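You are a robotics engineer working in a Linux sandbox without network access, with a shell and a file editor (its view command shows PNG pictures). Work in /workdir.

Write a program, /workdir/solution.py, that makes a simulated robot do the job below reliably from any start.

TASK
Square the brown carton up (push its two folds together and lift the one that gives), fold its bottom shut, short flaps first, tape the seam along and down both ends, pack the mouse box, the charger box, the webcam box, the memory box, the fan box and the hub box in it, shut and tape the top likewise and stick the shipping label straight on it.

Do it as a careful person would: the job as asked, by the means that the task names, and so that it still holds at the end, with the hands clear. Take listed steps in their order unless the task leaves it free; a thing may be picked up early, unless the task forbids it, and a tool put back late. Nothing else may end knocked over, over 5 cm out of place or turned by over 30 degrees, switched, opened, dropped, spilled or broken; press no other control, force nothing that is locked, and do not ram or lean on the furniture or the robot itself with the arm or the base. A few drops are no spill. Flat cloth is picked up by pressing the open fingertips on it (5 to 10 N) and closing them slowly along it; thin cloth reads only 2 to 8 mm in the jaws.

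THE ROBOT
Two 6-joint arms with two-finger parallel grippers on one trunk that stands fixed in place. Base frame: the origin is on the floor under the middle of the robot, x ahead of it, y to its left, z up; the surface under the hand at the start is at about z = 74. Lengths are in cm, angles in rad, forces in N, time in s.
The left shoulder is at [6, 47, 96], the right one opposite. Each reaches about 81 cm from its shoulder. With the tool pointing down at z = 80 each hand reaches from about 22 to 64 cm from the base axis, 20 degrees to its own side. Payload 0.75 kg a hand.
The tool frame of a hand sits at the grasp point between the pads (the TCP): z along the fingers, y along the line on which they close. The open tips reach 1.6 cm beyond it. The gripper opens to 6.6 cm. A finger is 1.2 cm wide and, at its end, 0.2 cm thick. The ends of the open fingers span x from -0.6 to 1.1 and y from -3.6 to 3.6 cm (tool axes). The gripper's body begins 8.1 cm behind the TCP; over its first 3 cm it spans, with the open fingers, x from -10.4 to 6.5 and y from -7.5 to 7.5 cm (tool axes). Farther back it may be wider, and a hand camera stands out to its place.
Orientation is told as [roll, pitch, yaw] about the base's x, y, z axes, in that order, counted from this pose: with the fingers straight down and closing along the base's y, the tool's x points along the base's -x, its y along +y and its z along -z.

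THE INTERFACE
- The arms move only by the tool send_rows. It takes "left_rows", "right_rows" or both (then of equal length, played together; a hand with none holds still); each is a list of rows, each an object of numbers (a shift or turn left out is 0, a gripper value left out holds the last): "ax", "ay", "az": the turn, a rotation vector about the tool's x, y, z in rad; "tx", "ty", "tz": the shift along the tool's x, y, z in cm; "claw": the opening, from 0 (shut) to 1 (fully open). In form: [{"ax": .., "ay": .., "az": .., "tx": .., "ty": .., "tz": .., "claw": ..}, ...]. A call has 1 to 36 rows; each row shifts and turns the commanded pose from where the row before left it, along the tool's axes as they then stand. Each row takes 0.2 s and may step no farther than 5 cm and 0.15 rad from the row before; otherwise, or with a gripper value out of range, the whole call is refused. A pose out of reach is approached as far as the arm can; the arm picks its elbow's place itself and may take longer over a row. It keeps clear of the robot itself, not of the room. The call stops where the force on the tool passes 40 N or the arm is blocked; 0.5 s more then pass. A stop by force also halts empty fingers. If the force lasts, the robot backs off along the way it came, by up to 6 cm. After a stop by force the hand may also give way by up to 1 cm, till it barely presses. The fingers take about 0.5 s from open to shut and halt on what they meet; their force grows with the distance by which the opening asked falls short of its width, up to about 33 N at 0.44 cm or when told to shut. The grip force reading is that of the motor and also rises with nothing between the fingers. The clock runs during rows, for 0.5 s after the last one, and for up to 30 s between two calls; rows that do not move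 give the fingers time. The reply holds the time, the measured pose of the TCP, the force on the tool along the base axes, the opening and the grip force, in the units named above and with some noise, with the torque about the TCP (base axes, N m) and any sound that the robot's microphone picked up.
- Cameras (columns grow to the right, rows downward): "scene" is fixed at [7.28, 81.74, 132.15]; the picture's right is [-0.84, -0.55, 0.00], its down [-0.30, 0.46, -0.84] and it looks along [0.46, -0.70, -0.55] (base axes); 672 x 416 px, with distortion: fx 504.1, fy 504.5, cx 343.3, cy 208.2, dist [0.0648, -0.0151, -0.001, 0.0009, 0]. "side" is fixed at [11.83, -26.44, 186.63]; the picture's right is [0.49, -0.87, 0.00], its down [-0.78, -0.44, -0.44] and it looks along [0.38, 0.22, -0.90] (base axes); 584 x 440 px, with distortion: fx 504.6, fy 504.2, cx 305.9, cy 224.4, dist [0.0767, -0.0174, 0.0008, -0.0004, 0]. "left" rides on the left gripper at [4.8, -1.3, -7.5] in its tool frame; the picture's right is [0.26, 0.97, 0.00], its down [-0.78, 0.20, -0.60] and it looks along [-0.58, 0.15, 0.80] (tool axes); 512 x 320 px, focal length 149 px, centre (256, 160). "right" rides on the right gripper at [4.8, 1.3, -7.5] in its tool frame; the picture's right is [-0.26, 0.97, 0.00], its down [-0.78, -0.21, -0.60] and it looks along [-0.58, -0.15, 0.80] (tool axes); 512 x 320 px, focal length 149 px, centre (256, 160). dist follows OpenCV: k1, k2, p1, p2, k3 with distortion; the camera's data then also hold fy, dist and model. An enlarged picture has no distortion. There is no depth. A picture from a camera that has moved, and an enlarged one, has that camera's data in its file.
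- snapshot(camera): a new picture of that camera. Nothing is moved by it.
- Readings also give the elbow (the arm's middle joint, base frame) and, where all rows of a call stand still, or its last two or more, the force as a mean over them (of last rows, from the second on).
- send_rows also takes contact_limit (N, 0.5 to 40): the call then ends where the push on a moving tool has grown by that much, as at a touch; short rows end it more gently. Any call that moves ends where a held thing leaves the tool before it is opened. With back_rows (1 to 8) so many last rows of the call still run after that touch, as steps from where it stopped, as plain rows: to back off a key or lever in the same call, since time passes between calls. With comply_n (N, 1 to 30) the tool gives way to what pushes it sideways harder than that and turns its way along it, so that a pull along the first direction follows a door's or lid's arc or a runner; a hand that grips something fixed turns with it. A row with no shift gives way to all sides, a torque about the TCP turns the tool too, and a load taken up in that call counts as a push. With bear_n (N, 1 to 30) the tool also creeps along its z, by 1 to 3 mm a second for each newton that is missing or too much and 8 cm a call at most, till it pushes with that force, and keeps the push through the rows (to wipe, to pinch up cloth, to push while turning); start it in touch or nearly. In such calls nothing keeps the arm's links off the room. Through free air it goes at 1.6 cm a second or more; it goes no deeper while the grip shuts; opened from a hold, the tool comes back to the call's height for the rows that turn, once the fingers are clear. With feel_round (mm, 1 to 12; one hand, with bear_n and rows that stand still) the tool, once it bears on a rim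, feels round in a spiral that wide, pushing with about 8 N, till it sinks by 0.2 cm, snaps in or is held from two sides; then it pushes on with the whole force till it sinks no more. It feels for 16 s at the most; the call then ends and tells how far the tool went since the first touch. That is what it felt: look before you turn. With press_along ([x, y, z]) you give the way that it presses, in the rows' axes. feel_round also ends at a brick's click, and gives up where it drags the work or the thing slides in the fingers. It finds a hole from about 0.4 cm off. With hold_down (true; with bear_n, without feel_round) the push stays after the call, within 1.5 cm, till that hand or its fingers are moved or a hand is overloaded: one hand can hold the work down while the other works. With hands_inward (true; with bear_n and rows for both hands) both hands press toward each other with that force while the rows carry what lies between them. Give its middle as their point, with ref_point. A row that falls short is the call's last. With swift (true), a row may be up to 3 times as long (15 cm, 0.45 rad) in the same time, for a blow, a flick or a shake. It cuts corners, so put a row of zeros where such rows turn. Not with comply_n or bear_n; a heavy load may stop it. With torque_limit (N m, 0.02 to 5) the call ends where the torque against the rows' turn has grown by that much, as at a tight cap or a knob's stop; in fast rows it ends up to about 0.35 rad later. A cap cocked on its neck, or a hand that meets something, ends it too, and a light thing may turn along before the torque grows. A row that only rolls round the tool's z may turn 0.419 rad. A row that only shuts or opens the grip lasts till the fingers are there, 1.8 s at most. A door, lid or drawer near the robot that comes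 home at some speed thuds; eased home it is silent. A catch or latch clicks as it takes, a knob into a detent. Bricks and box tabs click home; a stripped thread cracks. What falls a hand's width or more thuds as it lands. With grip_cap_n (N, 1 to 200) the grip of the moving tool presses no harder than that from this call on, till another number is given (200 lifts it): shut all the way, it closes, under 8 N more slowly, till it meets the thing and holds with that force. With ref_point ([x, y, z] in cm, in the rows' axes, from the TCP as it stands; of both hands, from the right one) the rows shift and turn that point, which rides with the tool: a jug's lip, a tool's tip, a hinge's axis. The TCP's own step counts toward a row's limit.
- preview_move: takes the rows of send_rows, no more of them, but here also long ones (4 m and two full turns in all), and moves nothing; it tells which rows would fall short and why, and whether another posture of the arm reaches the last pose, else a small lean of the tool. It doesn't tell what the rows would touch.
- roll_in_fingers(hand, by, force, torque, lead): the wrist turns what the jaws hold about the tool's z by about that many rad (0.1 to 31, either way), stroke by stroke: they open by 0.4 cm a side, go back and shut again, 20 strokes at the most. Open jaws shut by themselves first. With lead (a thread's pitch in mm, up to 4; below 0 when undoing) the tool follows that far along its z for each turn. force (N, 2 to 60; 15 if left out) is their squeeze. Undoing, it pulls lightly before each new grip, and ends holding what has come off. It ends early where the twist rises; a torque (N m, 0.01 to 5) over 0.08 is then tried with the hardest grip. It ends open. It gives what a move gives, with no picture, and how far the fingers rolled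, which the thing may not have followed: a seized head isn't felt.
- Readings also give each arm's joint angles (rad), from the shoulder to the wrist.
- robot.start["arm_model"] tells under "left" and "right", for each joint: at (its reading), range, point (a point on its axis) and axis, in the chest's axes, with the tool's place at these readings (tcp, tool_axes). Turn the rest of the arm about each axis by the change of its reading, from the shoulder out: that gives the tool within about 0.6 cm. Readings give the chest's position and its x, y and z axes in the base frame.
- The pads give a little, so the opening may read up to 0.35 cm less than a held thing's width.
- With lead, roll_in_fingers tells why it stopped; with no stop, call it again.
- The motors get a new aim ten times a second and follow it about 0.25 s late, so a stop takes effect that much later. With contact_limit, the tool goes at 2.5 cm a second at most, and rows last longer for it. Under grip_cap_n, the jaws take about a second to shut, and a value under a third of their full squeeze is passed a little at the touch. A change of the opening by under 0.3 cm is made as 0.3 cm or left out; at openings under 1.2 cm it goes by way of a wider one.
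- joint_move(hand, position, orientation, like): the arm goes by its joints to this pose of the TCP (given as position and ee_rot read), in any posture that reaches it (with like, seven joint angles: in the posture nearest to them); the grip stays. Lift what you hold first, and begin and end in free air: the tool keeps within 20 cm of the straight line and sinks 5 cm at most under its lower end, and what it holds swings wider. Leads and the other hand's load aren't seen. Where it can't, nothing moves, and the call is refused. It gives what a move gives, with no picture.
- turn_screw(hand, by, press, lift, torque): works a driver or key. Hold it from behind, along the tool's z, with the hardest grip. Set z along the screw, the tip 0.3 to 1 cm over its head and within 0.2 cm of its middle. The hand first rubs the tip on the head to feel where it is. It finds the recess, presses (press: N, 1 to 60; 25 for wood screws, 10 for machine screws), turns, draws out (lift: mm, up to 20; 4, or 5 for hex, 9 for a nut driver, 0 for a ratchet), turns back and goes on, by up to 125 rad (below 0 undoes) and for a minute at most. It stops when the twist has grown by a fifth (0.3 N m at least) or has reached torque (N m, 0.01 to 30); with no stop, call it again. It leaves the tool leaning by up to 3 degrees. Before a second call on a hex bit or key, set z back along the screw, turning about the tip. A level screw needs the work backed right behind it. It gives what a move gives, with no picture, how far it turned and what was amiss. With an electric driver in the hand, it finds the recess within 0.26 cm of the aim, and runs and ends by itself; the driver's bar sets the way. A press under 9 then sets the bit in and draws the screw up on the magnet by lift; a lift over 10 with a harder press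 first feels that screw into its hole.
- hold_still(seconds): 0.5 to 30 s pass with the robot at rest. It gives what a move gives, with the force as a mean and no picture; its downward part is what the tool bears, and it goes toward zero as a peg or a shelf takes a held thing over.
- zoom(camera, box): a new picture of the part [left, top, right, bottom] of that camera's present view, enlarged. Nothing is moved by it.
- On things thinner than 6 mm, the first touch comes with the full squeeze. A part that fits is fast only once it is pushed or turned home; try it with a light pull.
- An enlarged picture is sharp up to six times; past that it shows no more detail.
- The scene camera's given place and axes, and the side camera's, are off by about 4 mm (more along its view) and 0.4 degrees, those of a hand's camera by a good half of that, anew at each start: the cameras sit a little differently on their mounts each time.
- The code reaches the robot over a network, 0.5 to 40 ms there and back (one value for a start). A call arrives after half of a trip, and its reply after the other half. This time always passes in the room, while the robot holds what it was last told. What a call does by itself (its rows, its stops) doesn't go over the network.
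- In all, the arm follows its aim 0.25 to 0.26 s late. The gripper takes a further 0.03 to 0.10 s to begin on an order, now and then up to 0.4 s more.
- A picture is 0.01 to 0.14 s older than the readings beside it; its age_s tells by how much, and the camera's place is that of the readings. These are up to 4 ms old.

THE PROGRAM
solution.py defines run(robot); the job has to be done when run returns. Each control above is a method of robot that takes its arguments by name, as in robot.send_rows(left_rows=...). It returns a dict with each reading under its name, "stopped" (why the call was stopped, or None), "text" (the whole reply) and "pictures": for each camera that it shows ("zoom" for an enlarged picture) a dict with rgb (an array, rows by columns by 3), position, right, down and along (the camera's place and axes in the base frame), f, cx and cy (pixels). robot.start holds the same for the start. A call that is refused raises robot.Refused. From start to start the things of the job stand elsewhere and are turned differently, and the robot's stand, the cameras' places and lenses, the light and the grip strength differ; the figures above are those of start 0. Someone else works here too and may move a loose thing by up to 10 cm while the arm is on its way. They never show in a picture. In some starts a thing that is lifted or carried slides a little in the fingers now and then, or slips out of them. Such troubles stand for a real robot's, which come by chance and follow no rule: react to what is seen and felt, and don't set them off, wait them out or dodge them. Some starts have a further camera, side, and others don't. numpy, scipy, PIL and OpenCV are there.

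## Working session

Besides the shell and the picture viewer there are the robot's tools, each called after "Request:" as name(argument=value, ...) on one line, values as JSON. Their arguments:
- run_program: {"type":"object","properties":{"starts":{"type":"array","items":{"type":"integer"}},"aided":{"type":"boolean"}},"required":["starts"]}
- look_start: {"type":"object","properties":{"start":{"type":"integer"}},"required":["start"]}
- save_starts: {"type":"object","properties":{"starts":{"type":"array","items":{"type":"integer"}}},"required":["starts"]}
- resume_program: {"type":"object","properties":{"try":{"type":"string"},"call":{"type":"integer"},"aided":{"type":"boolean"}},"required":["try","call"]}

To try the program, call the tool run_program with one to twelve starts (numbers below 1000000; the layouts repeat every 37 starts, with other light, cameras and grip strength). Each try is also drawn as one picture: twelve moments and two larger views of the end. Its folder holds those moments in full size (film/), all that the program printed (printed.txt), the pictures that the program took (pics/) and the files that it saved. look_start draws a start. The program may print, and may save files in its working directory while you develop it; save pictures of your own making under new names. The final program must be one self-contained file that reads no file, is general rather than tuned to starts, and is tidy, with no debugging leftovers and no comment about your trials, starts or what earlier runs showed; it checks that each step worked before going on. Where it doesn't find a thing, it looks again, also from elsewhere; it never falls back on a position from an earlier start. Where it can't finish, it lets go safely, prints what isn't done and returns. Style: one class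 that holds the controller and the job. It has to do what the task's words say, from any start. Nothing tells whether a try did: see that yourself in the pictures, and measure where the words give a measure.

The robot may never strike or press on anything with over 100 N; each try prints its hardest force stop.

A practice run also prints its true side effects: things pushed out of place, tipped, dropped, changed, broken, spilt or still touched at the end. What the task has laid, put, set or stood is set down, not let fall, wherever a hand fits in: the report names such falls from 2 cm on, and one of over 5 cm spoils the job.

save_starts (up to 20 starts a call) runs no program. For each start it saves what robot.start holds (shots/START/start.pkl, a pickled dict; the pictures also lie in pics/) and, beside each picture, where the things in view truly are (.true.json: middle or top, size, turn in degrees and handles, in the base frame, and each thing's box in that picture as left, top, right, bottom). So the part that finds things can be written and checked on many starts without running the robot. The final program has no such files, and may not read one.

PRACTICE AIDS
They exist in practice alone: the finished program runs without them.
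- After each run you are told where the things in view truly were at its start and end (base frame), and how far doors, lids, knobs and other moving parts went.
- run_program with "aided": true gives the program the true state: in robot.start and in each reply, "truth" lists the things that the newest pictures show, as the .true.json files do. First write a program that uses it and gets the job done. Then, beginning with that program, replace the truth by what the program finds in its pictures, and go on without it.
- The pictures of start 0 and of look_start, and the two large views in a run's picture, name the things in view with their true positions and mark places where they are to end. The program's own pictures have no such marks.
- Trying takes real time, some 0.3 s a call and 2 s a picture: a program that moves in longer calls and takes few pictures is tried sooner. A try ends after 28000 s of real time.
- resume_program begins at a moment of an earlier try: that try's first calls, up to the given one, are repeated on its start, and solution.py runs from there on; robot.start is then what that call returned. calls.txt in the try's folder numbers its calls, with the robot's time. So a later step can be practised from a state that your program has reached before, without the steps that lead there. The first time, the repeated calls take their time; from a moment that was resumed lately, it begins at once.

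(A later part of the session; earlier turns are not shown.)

Request:
run_program(starts=[0,2,3,5,9,30], aided=true)

```text
start 0: the program ran to its end; ended at 263 s after 189 calls; force stops 0; side effects: none; picture: runs/085_start0/film.png
truly, at the start (base frame, cm): brown carton middle [39.1, 2.4, 74.2], turned -73.0 degrees; mouse box middle [54.9, 21.6, 75.9], turned -101.0 degrees; brown carton inside top [34.8, 1.1, 82.3], turned -73.0 degrees; charger box middle [32.4, 23.2, 75.7], turned 78.0 degrees; webcam box middle [65.2, -10.1, 76.3], turned -109.0 degrees; memory box middle [42.1, 21.8, 75.0], turned -161.0 degrees; fan box middle [36.3, 41.8, 75.2], turned 177.0 degrees; hub box middle [66.7, 40.3, 75.2], turned -7.0 degrees; shipping label middle [47.0, -50.6, 81.5], turned -83.0 degrees; brown carton back bottom flap middle [35.1, -15.5, 75.1], turned to 0.0 degrees (shut 90.0, open 0.0); brown carton back wall middle [43.8, -12.8, 75.1], turned to 178.0 degrees (shut 90.0, open 0.0); brown carton front bottom flap middle [30.4, -0.2, 74.2], turned to 0.0 degrees (shut 90.0, open 0.0); brown carton left bottom flap middle [29.9, 2.8, 74.8], turned to 0.0 degrees (shut 90.0, open 0.0); brown carton left wall middle [38.2, 5.3, 74.8], turned to 2.0 degrees (shut 90.0, open 0.0); brown carton back top flap middle [52.5, -10.2, 75.1], turned to 0.0 degrees (shut 90.0, open 0.0); brown carton front top flap middle [47.8, 5.1, 74.2], turned to 0.0 degrees (shut 90.0, open 0.0)
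truly, at the end (base frame, cm): brown carton middle [39.1, 2.4, 74.2], turned -73.0 degrees; mouse box middle [32.9, 54.0, 75.9], turned 60.0 degrees; brown carton inside top [34.8, 1.1, 82.3], turned -73.0 degrees; charger box middle [50.6, 55.7, 75.7], turned -149.0 degrees; webcam box middle [65.2, -10.1, 76.3], turned -109.0 degrees; memory box middle [43.0, 50.8, 75.0], turned 0.0 degrees; fan box middle [36.3, 41.8, 75.2], turned 177.0 degrees; hub box middle [59.7, 54.5, 75.2], turned -180.0 degrees; shipping label middle [47.0, -50.6, 81.5], turned -83.0 degrees; label feeder middle [49.6, -50.3, 77.7], turned -83.0 degrees; red tape gun middle [44.0, -31.2, 76.9], turned -1.0 degrees
truly, parts that move: brown carton back bottom flap turns from 90 (shut) to 0 (open) degrees: 0 at the start, 0 to 0 on the way, 0 at the end; brown carton back wall turns from 90 (shut) to 0 (open) degrees: 178 at the start, 178 to 178 on the way, 178 at the end; brown carton front bottom flap turns from 90 (shut) to 0 (open) degrees: 0 at the start, 0 to 0 on the way, 0 at the end; brown carton left bottom flap turns from 90 (shut) to 0 (open) degrees: 0 at the start, 0 to 0 on the way, 0 at the end; brown carton left wall turns from 90 (shut) to 0 (open) degrees: 2 at the start, 2 to 2 on the way, 2 at the end; brown carton back top flap turns from 90 (shut) to 0 (open) degrees: 0 at the start, 0 to 0 on the way, 0 at the end; brown carton front top flap turns from 90 (shut) to 0 (open) degrees: 0 at the start, 0 to 0 on the way, 0 at the end; brown carton left top flap turns from 90 (shut) to 0 (open) degrees: 0 at the start, 0 to 0 on the way, 0 at the end
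Trouble: the memory box is not in the fingers
Trouble: there is no room for the fingers at the webcam box
Not done: set the boxes aside; square the carton up; stand it up; fold the short bottom flaps; shut and tape the bottom; turn the carton over; spread its long flaps; pack the hub box; pack the fan box; pack the memory box; pack the webcam box; pack the mouse box; pack the charger box; fold the short top flaps; push the carton to the tape gun; shut and tape the top; stick the label on; take the hands away

start 2: the program ran to its end; ended at 222 s after 156 calls; force stops 0; side effects: none; picture: runs/085_start2/film.png
truly, at the start (base frame, cm): brown carton middle [42.0, 12.6, 74.2], turned -89.0 degrees; mouse box middle [36.4, 30.5, 75.9], turned -1.0 degrees; brown carton inside top [37.5, 12.5, 82.3], turned -89.0 degrees; charger box middle [41.8, 40.4, 75.7], turned -80.0 degrees; webcam box middle [49.4, 29.5, 76.3], turned -32.0 degrees; memory box middle [69.6, 39.2, 75.0], turned 28.0 degrees; fan box middle [56.1, 42.7, 75.2], turned -35.0 degrees; hub box middle [61.8, 15.4, 75.2], turned 8.0 degrees; shipping label middle [57.3, -41.5, 81.5], turned -74.0 degrees; brown carton back bottom flap middle [33.1, -3.5, 75.1], turned to 0.0 degrees (shut 90.0, open 0.0); brown carton back wall middle [42.2, -3.4, 75.1], turned to 178.0 degrees (shut 90.0, open 0.0); brown carton back top flap middle [51.4, -3.2, 75.1], turned to 0.0 degrees (shut 90.0, open 0.0); brown carton front bottom flap middle [32.8, 12.5, 74.2], turned to 0.0 degrees (shut 90.0, open 0.0); red tape gun middle [45.2, -20.8, 76.9], turned -5.0 degrees; brown carton left bottom flap middle [33.2, 15.5, 74.8], turned to 0.0 degrees (shut 90.0, open 0.0); brown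 carton left wall middle [41.9, 15.6, 74.8], turned to 2.0 degrees (shut 90.0, open 0.0)
truly, at the end (base frame, cm): brown carton middle [42.0, 12.6, 74.2], turned -89.0 degrees; mouse box middle [47.5, 62.9, 75.9], turned -150.0 degrees; brown carton inside top [37.5, 12.5, 82.3], turned -89.0 degrees; charger box middle [41.8, 40.4, 75.7], turned -80.0 degrees; webcam box middle [54.8, 53.8, 76.3], turned -30.0 degrees; memory box middle [69.6, 39.2, 75.0], turned 28.0 degrees; fan box middle [56.1, 42.7, 75.2], turned -35.0 degrees; hub box middle [61.8, 15.4, 75.2], turned 8.0 degrees; shipping label middle [57.3, -41.5, 81.5], turned -74.0 degrees; label feeder middle [59.8, -40.8, 77.7], turned -74.0 degrees
truly, parts that move: brown carton back bottom flap turns from 90 (shut) to 0 (open) degrees: 0 at the start, 0 to 0 on the way, 0 at the end; brown carton back wall turns from 90 (shut) to 0 (open) degrees: 178 at the start, 178 to 178 on the way, 178 at the end; brown carton back top flap turns from 90 (shut) to 0 (open) degrees: 0 at the start, 0 to 0 on the way, 0 at the end; brown carton front bottom flap turns from 90 (shut) to 0 (open) degrees: 0 at the start, 0 to 0 on the way, 0 at the end; brown carton left bottom flap turns from 90 (shut) to 0 (open) degrees: 0 at the start, 0 to 0 on the way, 0 at the end; brown carton left wall turns from 90 (shut) to 0 (open) degrees: 2 at the start, 2 to 2 on the way, 2 at the end; brown carton left top flap turns from 90 (shut) to 0 (open) degrees: 0 at the start, 0 to 0 on the way, 0 at the end; brown carton front top flap turns from 90 (shut) to 0 (open) degrees: 0 at the start, 0 to 0 on the way, 0 at the end
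Trouble: the fingers do not get round the hub box
Trouble: the fingers do not get round the hub box
Not done: set the boxes aside; square the carton up; stand it up; fold the short bottom flaps; shut and tape the bottom; turn the carton over; spread its long flaps; pack the hub box; pack the fan box; pack the memory box; pack the webcam box; pack the mouse box; pack the charger box; fold the short top flaps; push the carton to the tape gun; shut and tape the top; stick the label on; take the hands away

start 3: the program ran to its end; ended at 257 s after 146 calls; force stops 0; side effects: none; picture: runs/085_start3/film.png
truly, at the start (base frame, cm): brown carton middle [42.5, 5.9, 74.2], turned -77.0 degrees; mouse box middle [42.3, 24.4, 75.9], turned 79.0 degrees; brown carton inside top [38.2, 4.9, 82.3], turned -77.0 degrees; charger box middle [55.9, 46.9, 75.7], turned 85.0 degrees; webcam box middle [59.0, 33.6, 76.3], turned 60.0 degrees; memory box middle [46.5, 37.8, 75.0], turned -180.0 degrees; fan box middle [57.5, 20.2, 75.2], turned -49.0 degrees; hub box middle [35.9, 35.6, 75.2], turned -171.0 degrees; shipping label middle [61.4, -43.8, 81.5], turned -104.0 degrees; brown carton back bottom flap middle [37.2, -11.7, 75.1], turned to 0.0 degrees (shut 90.0, open 0.0); brown carton front bottom flap middle [33.6, 3.8, 74.2], turned to 0.0 degrees (shut 90.0, open 0.0); brown carton left bottom flap middle [33.3, 6.9, 74.8], turned to 0.0 degrees (shut 90.0, open 0.0); brown carton back wall middle [46.1, -9.7, 75.1], turned to 178.0 degrees (shut 90.0, open 0.0); brown carton left wall middle [41.9, 8.8, 74.8], turned to 2.0 degrees (shut 90.0, open 0.0); brown carton back top flap middle [55.0, -7.6, 75.1], turned to 0.0 degrees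 (shut 90.0, open 0.0); brown carton front top flap middle [51.4, 7.9, 74.2], turned to 0.0 degrees (shut 90.0, open 0.0)
truly, at the end (base frame, cm): brown carton middle [42.5, 5.9, 74.2], turned -77.0 degrees; mouse box middle [42.3, 24.4, 75.9], turned 79.0 degrees; brown carton inside top [38.2, 4.9, 82.3], turned -77.0 degrees; charger box middle [55.9, 46.9, 75.7], turned 85.0 degrees; webcam box middle [59.0, 33.6, 76.3], turned 60.0 degrees; memory box middle [46.5, 37.8, 75.0], turned -180.0 degrees; fan box middle [57.5, 20.2, 75.2], turned -49.0 degrees; hub box middle [35.9, 35.6, 75.2], turned -171.0 degrees; shipping label middle [61.4, -43.8, 81.5], turned -104.0 degrees
truly, parts that move: brown carton back bottom flap turns from 90 (shut) to 0 (open) degrees: 0 at the start, 0 to 0 on the way, 0 at the end; brown carton front bottom flap turns from 90 (shut) to 0 (open) degrees: 0 at the start, 0 to 0 on the way, 0 at the end; brown carton left bottom flap turns from 90 (shut) to 0 (open) degrees: 0 at the start, 0 to 0 on the way, 0 at the end; brown carton back wall turns from 90 (shut) to 0 (open) degrees: 178 at the start, 178 to 178 on the way, 178 at the end; brown carton left wall turns from 90 (shut) to 0 (open) degrees: 2 at the start, 2 to 2 on the way, 2 at the end; brown carton back top flap turns from 90 (shut) to 0 (open) degrees: 0 at the start, 0 to 0 on the way, 0 at the end; brown carton front top flap turns from 90 (shut) to 0 (open) degrees: 0 at the start, 0 to 0 on the way, 0 at the end; brown carton left top flap turns from 90 (shut) to 0 (open) degrees: 0 at the start, 0 to 0 on the way, 0 at the end
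Trouble: the hub is not to be seen
Trouble: the hub is not to be seen
Not done: find the things; set the boxes aside; square the carton up; stand it up; fold the short bottom flaps; shut and tape the bottom; turn the carton over; spread its long flaps; pack the hub box; pack the fan box; pack the memory box; pack the webcam box; pack the mouse box; pack the charger box; fold the short top flaps; push the carton to the tape gun; shut and tape the top; stick the label on; take the hands away

start 5: the program ran to its end; ended at 211 s after 144 calls; force stops 0; side effects: none; picture: runs/085_start5/film.png
truly, at the start (base frame, cm): brown carton middle [41.7, -3.6, 74.2], turned -82.0 degrees; mouse box middle [34.0, 18.5, 75.9], turned 46.0 degrees; brown carton inside top [37.3, -4.2, 82.3], turned -82.0 degrees; charger box middle [35.3, 33.2, 75.7], turned -143.0 degrees; webcam box middle [60.9, 9.8, 76.3], turned 8.0 degrees; memory box middle [54.3, 34.9, 75.0], turned -154.0 degrees; fan box middle [51.9, 13.5, 75.2], turned -48.0 degrees; hub box middle [69.4, 30.0, 75.2], turned 24.0 degrees; shipping label middle [48.9, -55.9, 81.5], turned -86.0 degrees; brown carton front bottom flap middle [32.7, -4.9, 74.2], turned to 0.0 degrees (shut 90.0, open 0.0); brown carton left bottom flap middle [32.6, -1.8, 74.8], turned to 0.0 degrees (shut 90.0, open 0.0); brown carton left wall middle [41.3, -0.6, 74.8], turned to 2.0 degrees (shut 90.0, open 0.0); brown carton back bottom flap middle [34.9, -20.7, 75.1], turned to 0.0 degrees (shut 90.0, open 0.0); brown carton back wall middle [43.9, -19.4, 75.1], turned to 178.0 degrees (shut 90.0, open 0.0); brown carton left top flap middle [49.9, 0.6, 74.8], turned to 0.0 degrees (shut 90.0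, open 0.0); brown carton front top flap middle [50.7, -2.3, 74.2], turned to 0.0 degrees (shut 90.0, open 0.0)
truly, at the end (base frame, cm): brown carton middle [41.7, -3.6, 74.2], turned -82.0 degrees; mouse box middle [58.4, 49.3, 75.9], turned -150.0 degrees; brown carton inside top [37.3, -4.2, 82.3], turned -82.0 degrees; charger box middle [35.3, 33.2, 75.7], turned -143.0 degrees; webcam box middle [60.9, 9.8, 76.3], turned 8.0 degrees; memory box middle [54.3, 34.9, 75.0], turned -154.0 degrees; fan box middle [47.8, 49.2, 75.2], turned -91.0 degrees; hub box middle [69.4, 30.0, 75.2], turned 24.0 degrees; shipping label middle [48.9, -55.9, 81.5], turned -86.0 degrees; label feeder middle [51.4, -55.8, 77.7], turned -86.0 degrees; red tape gun middle [49.7, -39.9, 76.9], turned 4.0 degrees; brown carton right bottom flap middle [35.7, -23.6, 74.5], turned to -0.0 degrees (shut 90.0, open 0.0)
truly, parts that move: brown carton front bottom flap turns from 90 (shut) to 0 (open) degrees: 0 at the start, 0 to 0 on the way, 0 at the end; brown carton left bottom flap turns from 90 (shut) to 0 (open) degrees: 0 at the start, 0 to 0 on the way, 0 at the end; brown carton left wall turns from 90 (shut) to 0 (open) degrees: 2 at the start, 2 to 2 on the way, 2 at the end; brown carton back bottom flap turns from 90 (shut) to 0 (open) degrees: 0 at the start, 0 to 0 on the way, 0 at the end; brown carton back wall turns from 90 (shut) to 0 (open) degrees: 178 at the start, 178 to 178 on the way, 178 at the end; brown carton left top flap turns from 90 (shut) to 0 (open) degrees: 0 at the start, 0 to 0 on the way, 0 at the end; brown carton front top flap turns from 90 (shut) to 0 (open) degrees: 0 at the start, 0 to 0 on the way, 0 at the end; brown carton back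 top flap turns from 90 (shut) to 0 (open) degrees: 0 at the start, 0 to 0 on the way, 0 at the end
Trouble: there is no room for the fingers at the webcam box
Trouble: there is no room for the fingers at the webcam box
Not done: set the boxes aside; square the carton up; stand it up; fold the short bottom flaps; shut and tape the bottom; turn the carton over; spread its long flaps; pack the hub box; pack the fan box; pack the memory box; pack the webcam box; pack the mouse box; pack the charger box; fold the short top flaps; push the carton to the tape gun; shut and tape the top; stick the label on; take the hands away

start 9: the program ran to its end; ended at 985 s after 667 calls; force stops 0; side effects: none; picture: runs/085_start9/film.png
truly, at the start (base frame, cm): brown carton middle [40.9, 15.3, 74.2], turned -82.0 degrees; mouse box middle [39.3, 37.3, 75.9], turned 123.0 degrees; brown carton inside top [36.5, 14.7, 82.3], turned -82.0 degrees; charger box middle [37.7, 55.3, 75.7], turned -169.0 degrees; webcam box middle [62.6, 10.4, 76.3], turned -96.0 degrees; memory box middle [67.7, 36.6, 75.0], turned -47.0 degrees; fan box middle [51.7, 38.1, 75.2], turned -90.0 degrees; hub box middle [54.6, 57.9, 75.2], turned 49.0 degrees; shipping label middle [47.3, -32.7, 81.5], turned -85.0 degrees; brown carton back bottom flap middle [34.0, -1.8, 75.1], turned to 0.0 degrees (shut 90.0, open 0.0); brown carton back wall middle [43.1, -0.6, 75.1], turned to 178.0 degrees (shut 90.0, open 0.0); brown carton front bottom flap middle [31.9, 14.1, 74.2], turned to 0.0 degrees (shut 90.0, open 0.0); brown carton left bottom flap middle [31.9, 17.1, 74.8], turned to 0.0 degrees (shut 90.0, open 0.0); brown carton left wall middle [40.5, 18.2, 74.8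], turned to 2.0 degrees (shut 90.0, open 0.0); brown carton back top flap middle [52.1, 0.6, 75.1], turned to 0.0 degrees (shut 90.0, open 0.0); brown carton left top flap middle [49.2, 19.4, 74.8], turned to 0.0 degrees (shut 90.0, open 0.0)
truly, at the end (base frame, cm): brown carton middle [37.6, -6.7, 79.2], turned 174.0 degrees; mouse box middle [38.2, -1.7, 76.2], turned 174.0 degrees; brown carton inside top [38.5, 1.5, 74.8], turned 174.0 degrees; charger box middle [38.5, -1.5, 79.8], turned -5.0 degrees; webcam box middle [39.1, 6.3, 77.0], turned 87.0 degrees; memory box middle [32.1, 0.1, 75.7], turned -6.0 degrees; fan box middle [45.6, -3.5, 75.9], turned -6.0 degrees; hub box middle [45.4, 4.0, 75.9], turned 174.0 degrees; shipping label middle [47.3, -32.7, 81.5], turned -85.0 degrees; label feeder middle [49.9, -32.4, 77.7], turned -85.0 degrees
truly, parts that move: brown carton back bottom flap turns from 90 (shut) to 0 (open) degrees: 0 at the start, -3.2 to 90.3 on the way, 90 at the end; brown carton back wall turns from 90 (shut) to 0 (open) degrees: 178 at the start, 45 to 178 on the way, 90.7 at the end; brown carton front bottom flap turns from 90 (shut) to 0 (open) degrees: 0 at the start, -0.1 to 90.3 on the way, 90 at the end; brown carton left bottom flap turns from 90 (shut) to 0 (open) degrees: 0 at the start, 0 to 143.4 on the way, 89.7 at the end; brown carton left wall turns from 90 (shut) to 0 (open) degrees: 2 at the start, 2 to 97.1 on the way, 89.3 at the end; brown carton back top flap turns from 90 (shut) to 0 (open) degrees: 0 at the start, -153 to 90.3 on the way, 44.3 at the end; brown carton left top flap turns from 90 (shut) to 0 (open) degrees: 0 at the start, 0 to 146 on the way, 88.7 at the end; brown carton front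 top flap turns from 90 (shut) to 0 (open) degrees: 0 at the start, -153.9 to 90.3 on the way, 29.4 at the end
Trouble: the arm stopped short (stopped in row 6 (right hand): the arm was blocked; the commanded pose is now the measured one)
Trouble: the arm stopped short (stopped in row 4 (right hand): the arm was blocked; the commanded pose is now the measured one)
Not done: shut and tape the top; stick the label on; take the hands away

start 30: the program ran to its end; ended at 672 s after 383 calls; force stops 0; side effects: none; picture: runs/085_start30/film.png
truly, at the start (base frame, cm): brown carton middle [45.2, 17.3, 74.2], turned -92.0 degrees; mouse box middle [32.7, 36.4, 75.9], turned 46.0 degrees; brown carton inside top [40.7, 17.5, 82.3], turned -92.0 degrees; charger box middle [32.3, 59.6, 75.7], turned -149.0 degrees; webcam box middle [46.5, 38.4, 76.3], turned -137.0 degrees; memory box middle [54.6, 61.0, 75.0], turned 110.0 degrees; fan box middle [56.0, 36.6, 75.2], turned 7.0 degrees; hub box middle [49.0, 51.2, 75.2], turned -24.0 degrees; shipping label middle [43.2, -32.7, 81.5], turned -106.0 degrees; brown carton back bottom flap middle [35.4, 1.7, 75.1], turned to 0.0 degrees (shut 90.0, open 0.0); brown carton right bottom flap middle [35.7, -1.3, 74.5], turned to -0.0 degrees (shut 90.0, open 0.0); brown carton back wall middle [44.5, 1.4, 75.1], turned to 178.0 degrees (shut 90.0, open 0.0); brown carton right wall middle [44.4, -1.7, 74.5], turned to 2.0 degrees (shut 90.0, open 0.0); brown carton front bottom flap middle [36.1, 17.7, 74.2], turned to 0.0 degrees (shut 90.0, open 0.0); brown carton left bottom flap middle [36.6, 20.7, 74.8], turned to 0.0 degrees (shut 90.0, open 0.0); brown carton left wall middle [45.3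, 20.3, 74.8], turned to 2.0 degrees (shut 90.0, open 0.0)
truly, at the end (base frame, cm): brown carton middle [36.2, 25.8, 85.3], turned 172.0 degrees; mouse box middle [59.3, 48.0, 75.9], turned 90.0 degrees; brown carton inside top [28.7, 31.4, 85.4], turned 172.0 degrees; charger box middle [32.3, 59.6, 75.7], turned -149.0 degrees; webcam box middle [40.8, 66.2, 76.3], turned -60.0 degrees; memory box middle [54.6, 61.0, 75.0], turned 110.0 degrees; fan box middle [43.9, 58.5, 75.2], turned 120.0 degrees; hub box middle [49.0, 51.2, 75.2], turned -24.0 degrees; shipping label middle [43.2, -32.7, 81.5], turned -106.0 degrees; brown carton left bottom flap middle [28.9, 31.6, 92.5], turned to 89.7 degrees (shut 90.0, open 0.0); brown carton left wall middle [28.2, 27.0, 96.5], turned to 89.4 degrees (shut 90.0, open 0.0); brown carton back bottom flap middle [24.7, 32.6, 85.3], turned to 89.3 degrees (shut 90.0, open 0.0); brown carton front bottom flap middle [32.9, 31.4, 85.4], turned to 89.9 degrees (shut 90.0, open 0.0); brown carton back wall middle [20.0, 28.1, 85.4], turned to 90.6 degrees (shut 90.0, open 0.0); brown carton left top flap middle [27.0, 18.3, 96.5], turned to 0.1 degrees (shut 90.0, open 0.0); label feeder middle [45.7, -33.4, 77.7], turned -106.0 degrees
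truly, parts that move: brown carton back bottom flap turns from 90 (shut) to 0 (open) degrees: 0 at the start, -3.1 to 90.3 on the way, 89.3 at the end; brown carton right bottom flap turns from 90 (shut) to 0 (open) degrees: -0 at the start, -0 to 140.8 on the way, 89.7 at the end; brown carton back wall turns from 90 (shut) to 0 (open) degrees: 178 at the start, 45 to 178 on the way, 90.6 at the end; brown carton right wall turns from 90 (shut) to 0 (open) degrees: 2 at the start, 2 to 135 on the way, 89.4 at the end; brown carton front bottom flap turns from 90 (shut) to 0 (open) degrees: 0 at the start, -0.1 to 90.3 on the way, 89.9 at the end; brown carton left bottom flap turns from 90 (shut) to 0 (open) degrees: 0 at the start, -0.3 to 141.8 on the way, 89.7 at the end; brown carton left wall turns from 90 (shut) to 0 (open) degrees: 2 at the start, 2 to 98.6 on the way, 89.4 at the end; brown carton left top flap turns from 90 (shut) to 0 (open) degrees: 0 at the start, 0 to 0.1 on the way, 0.1 at the end
Trouble: a pose is out of reach
Trouble: the carton is not to be seen
Trouble: the carton is not to be seen
Not done: shut and tape the bottom; turn the carton over; spread its long flaps; pack the hub box; pack the fan box; pack the memory box; pack the webcam box; pack the mouse box; pack the charger box; fold the short top flaps; push the carton to the tape gun; shut and tape the top; stick the label on; take the hands away
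```

```bash
cd /workdir && N=14 W=230 ./sm && ./sl 085_start0 1
```

```text
== 085_start0: STEP 1 set the boxes aside wood_end 62.0 y0 10 call 86 t 146 | END call 189 t 260 real 208
ERROR 1 60 RuntimeError('the memory box is not in the fingers') ['make_room:1301', 'move_box:1292', 'take_box:1261']
   78 MISS memory memory [43.51 24.34 75.  ] yaw -67.7 q0.67 c0.24 moved 2.4 | err [ 1.51 -4.26  0.  ] 2.3 tilt 0 | recover:1826 recover:1952 <genexpr>:1841
ERROR 1 165 RuntimeError('there is no room for the fingers at the webcam box') ['make_room:1301', 'move_box:1292', 'take_box:1251']
== 085_start2: STEP 1 set the boxes aside wood_end 70.0 y0 18 call 123 t 19 | END call 156 t 219 real 173
ERROR 1 99 RuntimeError('the fingers do not get round the hub box') ['make_room:1301', 'move_box:1292', 'take_box:1256']
ERROR 1 132 RuntimeError('the fingers do not get round the hub box') ['make_room:1301', 'move_box:1292', 'take_box:1256']
== 085_start3: STEP 0 find the things  call 74 t 129 real 112 | END call 146 t 254 real 184
   52 MISS hub hub [27.51  3.36 75.2 ] yaw -86.8 q0.65 c0.29 moved 28.8 | err [ -8.39 -32.24   0.  ] -5.8 tilt 0 | survey:1160
ERROR 0 52 RuntimeError('the hub is not to be seen') ['survey:1162']
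   124 MISS hub hub [27.91  3.32 75.2 ] yaw -78.4 q0.76 c0.13 moved 28.7 | err [ -7.99 -32.28   0.  ] 2.6 tilt 0 | survey:1160
ERROR 0 124 RuntimeError('the hub is not to be seen') ['survey:1162']
== 085_start5: STEP 1 set the boxes aside wood_end 56.0 y0 9 call 116 t 188 | END call 144 t 207 real 171
ERROR 1 92 RuntimeError('there is no room for the fingers at the webcam box') ['make_room:1301', 'move_box:1292', 'take_box:1251']
ERROR 1 120 RuntimeError('there is no room for the fingers at the webcam box') ['make_room:1301', 'move_box:1292', 'take_box:1251']
== 085_start9: STEP 16 shut and tape the top  call 598 t 894 real 589 | END call 667 t 982 real 673
  STOPPED 644 stopped in row 6 (right hand): the arm was blocked; the commanded pose is now the measured one
ERROR 16 644 RuntimeError('the arm stopped short (stopped in row 6 (right hand): the arm was blocked; the commanded pose is now the measured one)') ['tape_seam:1717', 'roll:1653', 'move_gun:1632', 'move:959']
  STOPPED 645 stopped in row 4 (right hand): the arm was blocked; the commanded pose is now the measured one
ERROR rec 645 RuntimeError('the arm stopped short (stopped in row 4 (right hand): the arm was blocked; the commanded pose is now the measured one)') ['recover:1818', 'put_gun_back:1644', 'move_gun:1632', 'move:959']
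== 085_start30: STEP 5 shut and tape the bottom  call 220 t 392 real 275 | END call 383 t 672 real 482
ERROR 5 278 RuntimeError('a pose is out of reach') ['tape_seam:1726', 'tape_end:1669', 'roll:1653', 'move_gun:1632', 'move:958']
   295 MISS carton tube [36.13 -0.94 87.1 ] yaw 3.9 [ 3. 65. 91. 69. 95.] q0.43 c0.21 moved 2.0 | err [  5.51 -46.19  -3.5 ] -17.1 bab=90 baw=90 frb=90 frt=1 leb=90 lew=90 rib=90 riw=90 | recover:1826 recover:1952 <genexpr>:1841
   297 MISS carton tube [ 33.06 -27.04  87.1 ] yaw -89.8 [ 2. 89. 60. 94. 94.] q0.52 c0.16 moved 26.3 | err [ -5.68 -80.33  -3.6 ] -20.8 bab=90 baw=90 frb=90 leb=90 lew=90 rib=90 riw=90 | recover:1826 recover:1952 <genexpr>:1841
   335 MISS carton tube [24.55 71.41 87.1 ] yaw 15.3 [-2. 90. 90. 88. 86.] q0.28 c0.19 moved 73.9 | err [-13.72  41.83   3.1 ] 42.3 bab=90 bat=1 baw=91 frb=90 frt=1 leb=90 let=0 lew=89 rib=90 | recover:1826 recover:1952 <genexpr>:
ERROR rec 335 RuntimeError('the carton is not to be seen') ['recover:1826', 'find:1098']
   343 MISS carton tube [36.13  2.65 87.1 ] yaw -0.6 [-2. 90. 88. 90. 89.] q0.41 c0.21 moved 4.4 | err [ -4.74 -11.     3.1 ] 25.4 bab=89 bat=1 baw=91 frb=90 leb=90 lew=89 rib=90 | recover:1826 recover:1952 <module>:74
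   345 MISS carton tube [ 33.07 -17.2   87.1 ] yaw -89.6 [-3. 75. 80. 96. 81.] q0.48 c0.22 moved 16.7 | err [  0.51 -38.58   3.1 ] 26.4 bab=89 bat=1 baw=91 frb=90 leb=90 lew=89 rib=90 | recover:1826 recover:1952 <module>:74
   383 MISS carton tube [30.99 16.74 87.1 ] yaw -79.7 [-2. 87. 67. 88. 91.] q0.42 c0.13 moved 19.3 | err [ 2.75 -7.28  1.8 ] 18.3 bab=89 baw=91 frb=90 frt=1 leb=90 let=0 lew=89 rib=90 | recover:1826 recover:1952 <module>:74
ERROR rec 383 RuntimeError('the carton is not to be seen') ['recover:1826', 'find:1098']
STEP 1 set the boxes aside wood_end 62.0 y0 10 call 52 t 102 real 107
 56 spot memory memory [42.05 22.49 75.] yaw -70.7 q0.89 c0.71 moved 0.8 | err [-0.05 -1.31 0.] 0.3 tilt 0 | hover:1111 take_box:1249 move_box:1292
ERROR 1 60 RuntimeError('the memory box is not in the fingers') ['make_room:1301', 'move_box:1292', 'take_box:1261']
RECOVER 60
 68 spot carton lying [39.18 2.34 74.] yaw -73.0 [88. -1. 2. 2. -0.] q0.75 c0.49 moved 0.0 | err [0.08 -0.06 -0.2] -0.0 bat=0 baw=178 frb=0 frt=0 leb=0 let=0 lew=2 | recover:1826 recover:1952 <genexpr>:1841
 70 spot gun gun [44.06 -31.22 76.9] yaw -1.5 q0.96 c0.75 moved 0.0 | err [0.06 -0.02 0.] -0.5 tilt 0 | recover:1826 recover:1952 <genexpr>:1841
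 72 spot feeder feeder [47.01 -50.76 81.5] yaw 7.3 q0.89 c0.84 moved 0.0 | err [0.01 -0.16 0.] 0.3 | recover:1826 recover:1952 <genexpr>:1841
 74 spot mouse mouse [54.86 21.43 75.9] yaw -11.4 q1.00 c0.78 moved 0.0 | err [-0.04 -0.17 0.] -0.4 tilt 0 | recover:1826 recover:1952 <genexpr>:1841
 76 spot webcam webcam [65.24 -10.25 76.3] yaw -18.9 q1.00 c0.76 moved 0.0 | err [0.04 -0.15 0.] 0.1 tilt 0 | recover:1826 recover:1952 <genexpr>:1841
 78 MISS memory memory [43.51 24.34 75.] yaw -67.7 q0.67 c0.24 moved 2.4 | err [1.51 -4.26 0.] 2.3 tilt 0 | recover:1826 recover:1952 <genexpr>:1841
 80 spot memory memory [41.95 28.45 75.] yaw -70.3 q1.00 c0.82 moved 6.0 | err [-0.05 -0.15 0.] -0.3 tilt 0 | recover:1826 recover:1952 <genexpr>:1841
 82 spot fan fan [36.3 41.73 75.2] yaw -2.8 q0.97 c0.71 moved 0.0 | err [-0. -0.07 0.] 0.2 tilt 0 | recover:1826 recover:1952 <genexpr>:1841
 84 spot charger charger [32.34 23.11 75.7] yaw -12.6 q1.00 c0.54 moved 0.0 | err [-0.06 -0.09 0.] -0.6 tilt 0 | recover:1826 recover:1952 <genexpr>:1841
 86 spot hub hub [66.72 40.13 75.2] yaw -96.7 q1.00 c0.71 moved 0.1 | err [0.02 -0.17 0.] 0.3 tilt 0 | recover:1826 recover:1952 <genexpr>:1841
STEP 1 set the boxes aside wood_end 62.0 y0 10 call 86 t 146 real 136
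 90 spot memory memory [41.95 28.45 75.] yaw -70.3 q1.00 c0.85 moved 0.0 | err [-0.05 -0.15 0.] -0.3 tilt 0 | hover:1111 take_box:1249 move_box:1292
 103 spot memory memory [43. 50.67 75.] yaw 90.3 q1.00 c0.83 moved 0.3 | err [0. -0.13 0.] 0.3 tilt 0 | set_box_down:1284 move_box:1293 make_room:1301
 107 spot mouse mouse [54.85 21.46 75.9] yaw -11.3 q1.00 c0.84 moved 0.0 | err [-0.05 -0.14 0.] -0.3 tilt 0 | hover:1111 take_box:1249 move_box:1292
 122 spot mouse mouse [32.85 53.85 75.9] yaw 149.9 q1.00 c0.76 moved 0.4 | err [-0.05 -0.15 0.] -0.1 tilt 0 | set_box_down:1284 move_box:1293 make_room:1301
 126 spot charger charger [32.33 23.1 75.7] yaw -12.5 q1.00 c0.62 moved 0.0 | err [-0.07 -0.1 0.] -0.5 tilt 0 | hover:1111 take_box:1249 move_box:1292
 139 spot charger charger [50.59 55.57 75.7] yaw 120.6 q1.00 c0.64 moved 0.1 | err [-0.01 -0.13 0.] -0.4 tilt 0 | set_box_down:1284 move_box:1293 make_room:1301
 143 spot hub hub [66.72 40.14 75.2] yaw -96.7 q1.00 c0.56 moved 0.0 | err [0.02 -0.16 0.] 0.3 tilt 0 | hover:1111 take_box:1249 move_box:1292
 160 spot hub hub [59.66 54.39 75.2] yaw 90.0 q1.00 c0.16 moved 0.4 | err [-0.04 -0.11 0.] -0.0 tilt 0 | set_box_down:1284 move_box:1293 make_room:1301
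 165 spot webcam webcam [65.3 -10.24 76.3] yaw -19.0 q1.00 c0.73 moved 0.1 | err [0.1 -0.14 0.] 0.0 tilt 0 | hover:1111 take_box:1249 move_box:1292
ERROR 1 165 RuntimeError('there is no room for the fingers at the webcam box') ['make_room:1301', 'move_box:1292', 'take_box:1251']
RECOVER 165
 173 spot carton lying [39.18 2.32 74.] yaw -73.1 [88. -2. 0. 1. -0.] q0.74 c0.51 moved 0.0 | err [0.08 -0.08 -0.2] -0.1 bab=0 bat=0 baw=178 frt=0 let=0 | recover:1826 recover:1952 <module>:74
 175 spot gun gun [44.05 -31.24 76.9] yaw -1.3 q0.94 c0.77 moved 0.0 | err [0.05 -0.04 0.] -0.3 tilt 0 | recover:1826 recover:1952 <module>:74
 177 spot feeder feeder [47.01 -50.75 81.5] yaw 7.3 q0.90 c0.84 moved 0.0 | err [0.01 -0.15 0.] 0.3 | recover:1826 recover:1952 <module>:74
 179 spot mouse mouse [32.86 53.87 75.9] yaw 149.5 q1.00 c0.82 moved 0.0 | err [-0.04 -0.13 0.] -0.5 tilt 0 | recover:1826 recover:1952 <module>:74
 181 spot webcam webcam [65.24 -10.25 76.3] yaw -18.9 q1.00 c0.77 moved 0.1 | err [0.04 -0.15 0.] 0.1 tilt 0 | recover:1826 recover:1952 <module>:74
 183 spot memory memory [43. 50.68 75.] yaw 90.0 q1.00 c0.76 moved 0.0 | err [0. -0.12 0.] 0.0 tilt 0 | recover:1826 recover:1952 <module>:74
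 185 spot fan fan [36.3 41.74 75.2] yaw -2.9 q0.97 c0.70 moved 0.0 | err [-0. -0.06 0.] 0.1 tilt 0 | recover:1826 recover:1952 <module>:74
 187 spot charger charger [50.59 55.57 75.7] yaw 120.6 q1.00 c0.41 moved 0.0 | err [-0.01 -0.13 0.] -0.4 tilt 0 | recover:1826 recover:1952 <module>:74
 189 spot hub hub [59.66 54.39 75.2] yaw 89.7 q1.00 c0.46 moved 0.0 | err [-0.04 -0.11 0.] -0.3 tilt 0 | recover:1826 recover:1952 <module>:74
END call 189 t 260 real 208
```

```bash
cd /workdir && ./sl 085_start2 1 v | sed -n '/ 9[2-9] /p' ; ./sl 085_start5 1 v | sed -n '/ 8[6-9] /p;/ 9[0-2] /p'; sed -n 95,200p p/a_geo.py
```

```text
 94 spot hub hub [62. 15.74 75.2] yaw -81.4 q1.00 c0.56 moved 0.1 | err [0.2 0.34 0.] 0.6 tilt 0 | hover:1111 take_box:1249 move_box:1292
 . 95 t177 l [61.6 16.1 79.2] lag[-0.3 -0.3 0.1] F[3. -0. 2.] w5.38 take_box:1252 move_box:1292 make_room:1301
 . 96 t178 l [62.1 16.7 79.] lag[0.2 0.3 -0.1] F[-12. 5. 1.] w5.38 settle:927 take_box:1253 move_box:1292
 . 97 t179 l [61.7 16.3 78.5] lag[-0.2 -0.1 -0.5] F[14. -5. -3.] w5.38 settle:927 take_box:1253 move_box:1292
 . 98 t180 l [62.3 16.6 79.7] lag[0.4 0.2 0.6] F[-2. 1. -3.] w5.38 settle:927 take_box:1253 move_box:1292
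 . 99 t181 l [62.4 16.4 76.9] lag[0.5 0. 0.9] F[-7. 3. 2.] w5.38 take_box:1254 move_box:1292 make_room:1301
ERROR 1 99 RuntimeError('the fingers do not get round the hub box') ['make_room:1301', 'move_box:1292', 'take_box:1256']
 87 spot mouse mouse [58.11 49.64 75.9] yaw 120.3 q1.00 c0.86 moved 0.2 | err [-0.29 0.34 0.] 0.3 tilt 0 | set_box_down:1284 move_box:1293 make_room:1301
 . 89 t176 l [60.5 12.4 85.] lag[0.1 -0.2 0.2] F[-1. 1. 1.] w6.61 travel:1019 approach:1028 hover:1110
 92 spot webcam webcam [60.75 10.14 76.3] yaw -81.7 q1.00 c0.63 moved 0.0 | err [-0.15 0.34 0.] 0.3 tilt 0 | hover:1111 take_box:1249 move_box:1292
ERROR 1 92 RuntimeError('there is no room for the fingers at the webcam box') ['make_room:1301', 'move_box:1292', 'take_box:1251']

def placed(solids, pose):
    out = solids @ pose[1].T
    out[:, 0] += pose[0]
    out[:, 1] = solids[:, 1]
    return out


def grown(solids, by):
    out = solids.copy()
    out[:, 1] += by
    return out


CORNERS = np.array(list(itertools.product((-1., 1.), repeat=3)))
BOX_EDGES = np.array([(i, i | bit) for bit in (1, 2, 4) for i in range(8) if not i & bit])


def corners(solids):
    return solids[:, :1] + (CORNERS * solids[:, 1:2]) @ solids[:, 2:]


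def box_edges(solids, piece=2.5):
    """The edges of boxes, cut into short pieces, without those across thin sheets."""
    pieces = []
    for solid, ends in zip(solids, corners(solids)):
        for (i, j), length in zip(BOX_EDGES, np.repeat(2 * solid[1, ::-1], 4)):
            if length > 1:
                cuts = np.linspace(ends[i], ends[j], int(length / piece + 1.5))
                pieces.append(np.stack([cuts[:-1], cuts[1:]], 1))
    return np.vstack(pieces)


def ring_edges(middle, radius, count=16):
    angles = np.linspace(0, 2 * np.pi, count + 1)[:, None]
    points = middle + radius * (1 + 3.3 / count ** 2) * mix(AHEAD, ACROSS, angles)
    return np.stack([points[:-1], points[1:]], 1)


def distances(points, solids):
    """How far each point lies outside each solid."""
    beyond = np.abs((points - solids[:, :1]) @ solids[:, 2:].transpose(0, 2, 1)) - solids[:, 1:2]
    return norm(np.maximum(beyond, 0)) + np.minimum(beyond.max(-1), 0)


def crossings(eye, points, solids, reach=1.):
    """For each solid, whether the line of sight to each point meets it within this share of the way."""
    axes = solids[:, 2:].transpose(0, 2, 1)
    start, way = (eye - solids[:, :1]) @ axes, (points - eye) @ axes + 1e-9
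    first, second = (-solids[:, 1:2] - start) / way, (solids[:, 1:2] - start) / way
    enter, leave = np.minimum(first, second).max(-1), np.maximum(first, second).min(-1)
    return (enter < leave) & (enter > 0) & (enter < reach)


def crossed(eye, points, solids, reach=1.):
    return crossings(eye, points, solids, reach).any(0)


def lattice(solids, step):
    """Points all through the solids."""
    points = []
    for solid in solids:
        steps = [np.linspace(-half, half, int(np.ceil(2 * half / step)) + 1) for half in solid[1]]
        points.append(solid[0] + np.array(list(itertools.product(*steps))) @ solid[2:])
    return np.vstack(points)


# ---------------------------------------------------------------- the arms
# Joints are counted as on the right arm. An arm's error holds the offsets of its six joints, the
# shift and the turn of its base, and the shift and the turn of its camera.

SHOULDER = {hand: vec(6, 47 * SIDE[hand], 96) for hand in HANDS}
MIRROR = {LEFT: vec(-1, 1, 1, -1, 1, -1), RIGHT: np.ones(6)}
UPPER_ARM, ELBOW_OFFSET, FOREARM, WRIST_TO_TOOL = np.hypot(30, 5.955), np.arctan2(5.955, 30), 30., 19.97
LOWEST = vec(-3.054, -1.815, .5, -3.054, -1.8326, -3.054)
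HIGHEST = vec(3.054, 1.2217, 3.1067, 3.054, 2.199, 3.054)
FLANGE = np.array([[0., 0, 1], [0, 1, 0], [-1, 0, 0]])
NO_ERROR = np.zeros(18)
PARK = vec(-.3, -.4, 1.95, 0, 1.6, 0)


def forward(hand, joints, error=NO_ERROR):
    """The tool's pose, the places of elbow and wrist, and the joints' axes."""
    q = joints + error[:6]
    base = turn(error[9:12]) @ turn(UP * q[0])
    shoulder = SHOULDER[hand] + error[6:9]
    elbow = shoulder + UPPER_ARM * base @ mix(UP, AHEAD, q[1] + ELBOW_OFFSET)
    forearm = base @ turn(ACROSS * (q[1] + q[2] - np.pi / 2))
    wrist = elbow + FOREARM * forearm[:, 0]
    rolled = forearm @ turn(AHEAD * q[3])
    end = rolled @ turn(ACROSS * q[4]) @ turn(AHEAD * q[5])
    axes = base[:, 2], base[:, 1], base[:, 1], forearm[:, 0], rolled[:, 1], end[:, 0]
    return (wrist + WRIST_TO_TOOL * end[:, 0], end @ FLANGE), elbow, wrist, np.array(axes)


def backward(hand, pose, error, near=None, margin=.03):
    """The joints for a pose, in the posture nearest to the given joints; None if it is out of reach."""
    base = turn(error[9:12])
    wrist = base.T @ (pose[0] - WRIST_TO_TOOL * pose[1][:, 2] - SHOULDER[hand] - error[6:9])
    span = norm(wrist)
    if not 5 < span < UPPER_ARM + FOREARM - .15:
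        return None
    lean = np.arctan2(norm(wrist[:2]), wrist[2])
    upper = lean - np.arccos((UPPER_ARM ** 2 + span ** 2 - FOREARM ** 2) / (2 * UPPER_ARM * span)) - ELBOW_OFFSET
    lower = lean + np.arccos((FOREARM ** 2 + span ** 2 - UPPER_ARM ** 2) / (2 * FOREARM * span))
    end = (base @ turn(UP * heading(wrist)) @ turn(ACROSS * (lower - np.pi / 2))).T @ pose[1] @ FLANGE.T
```

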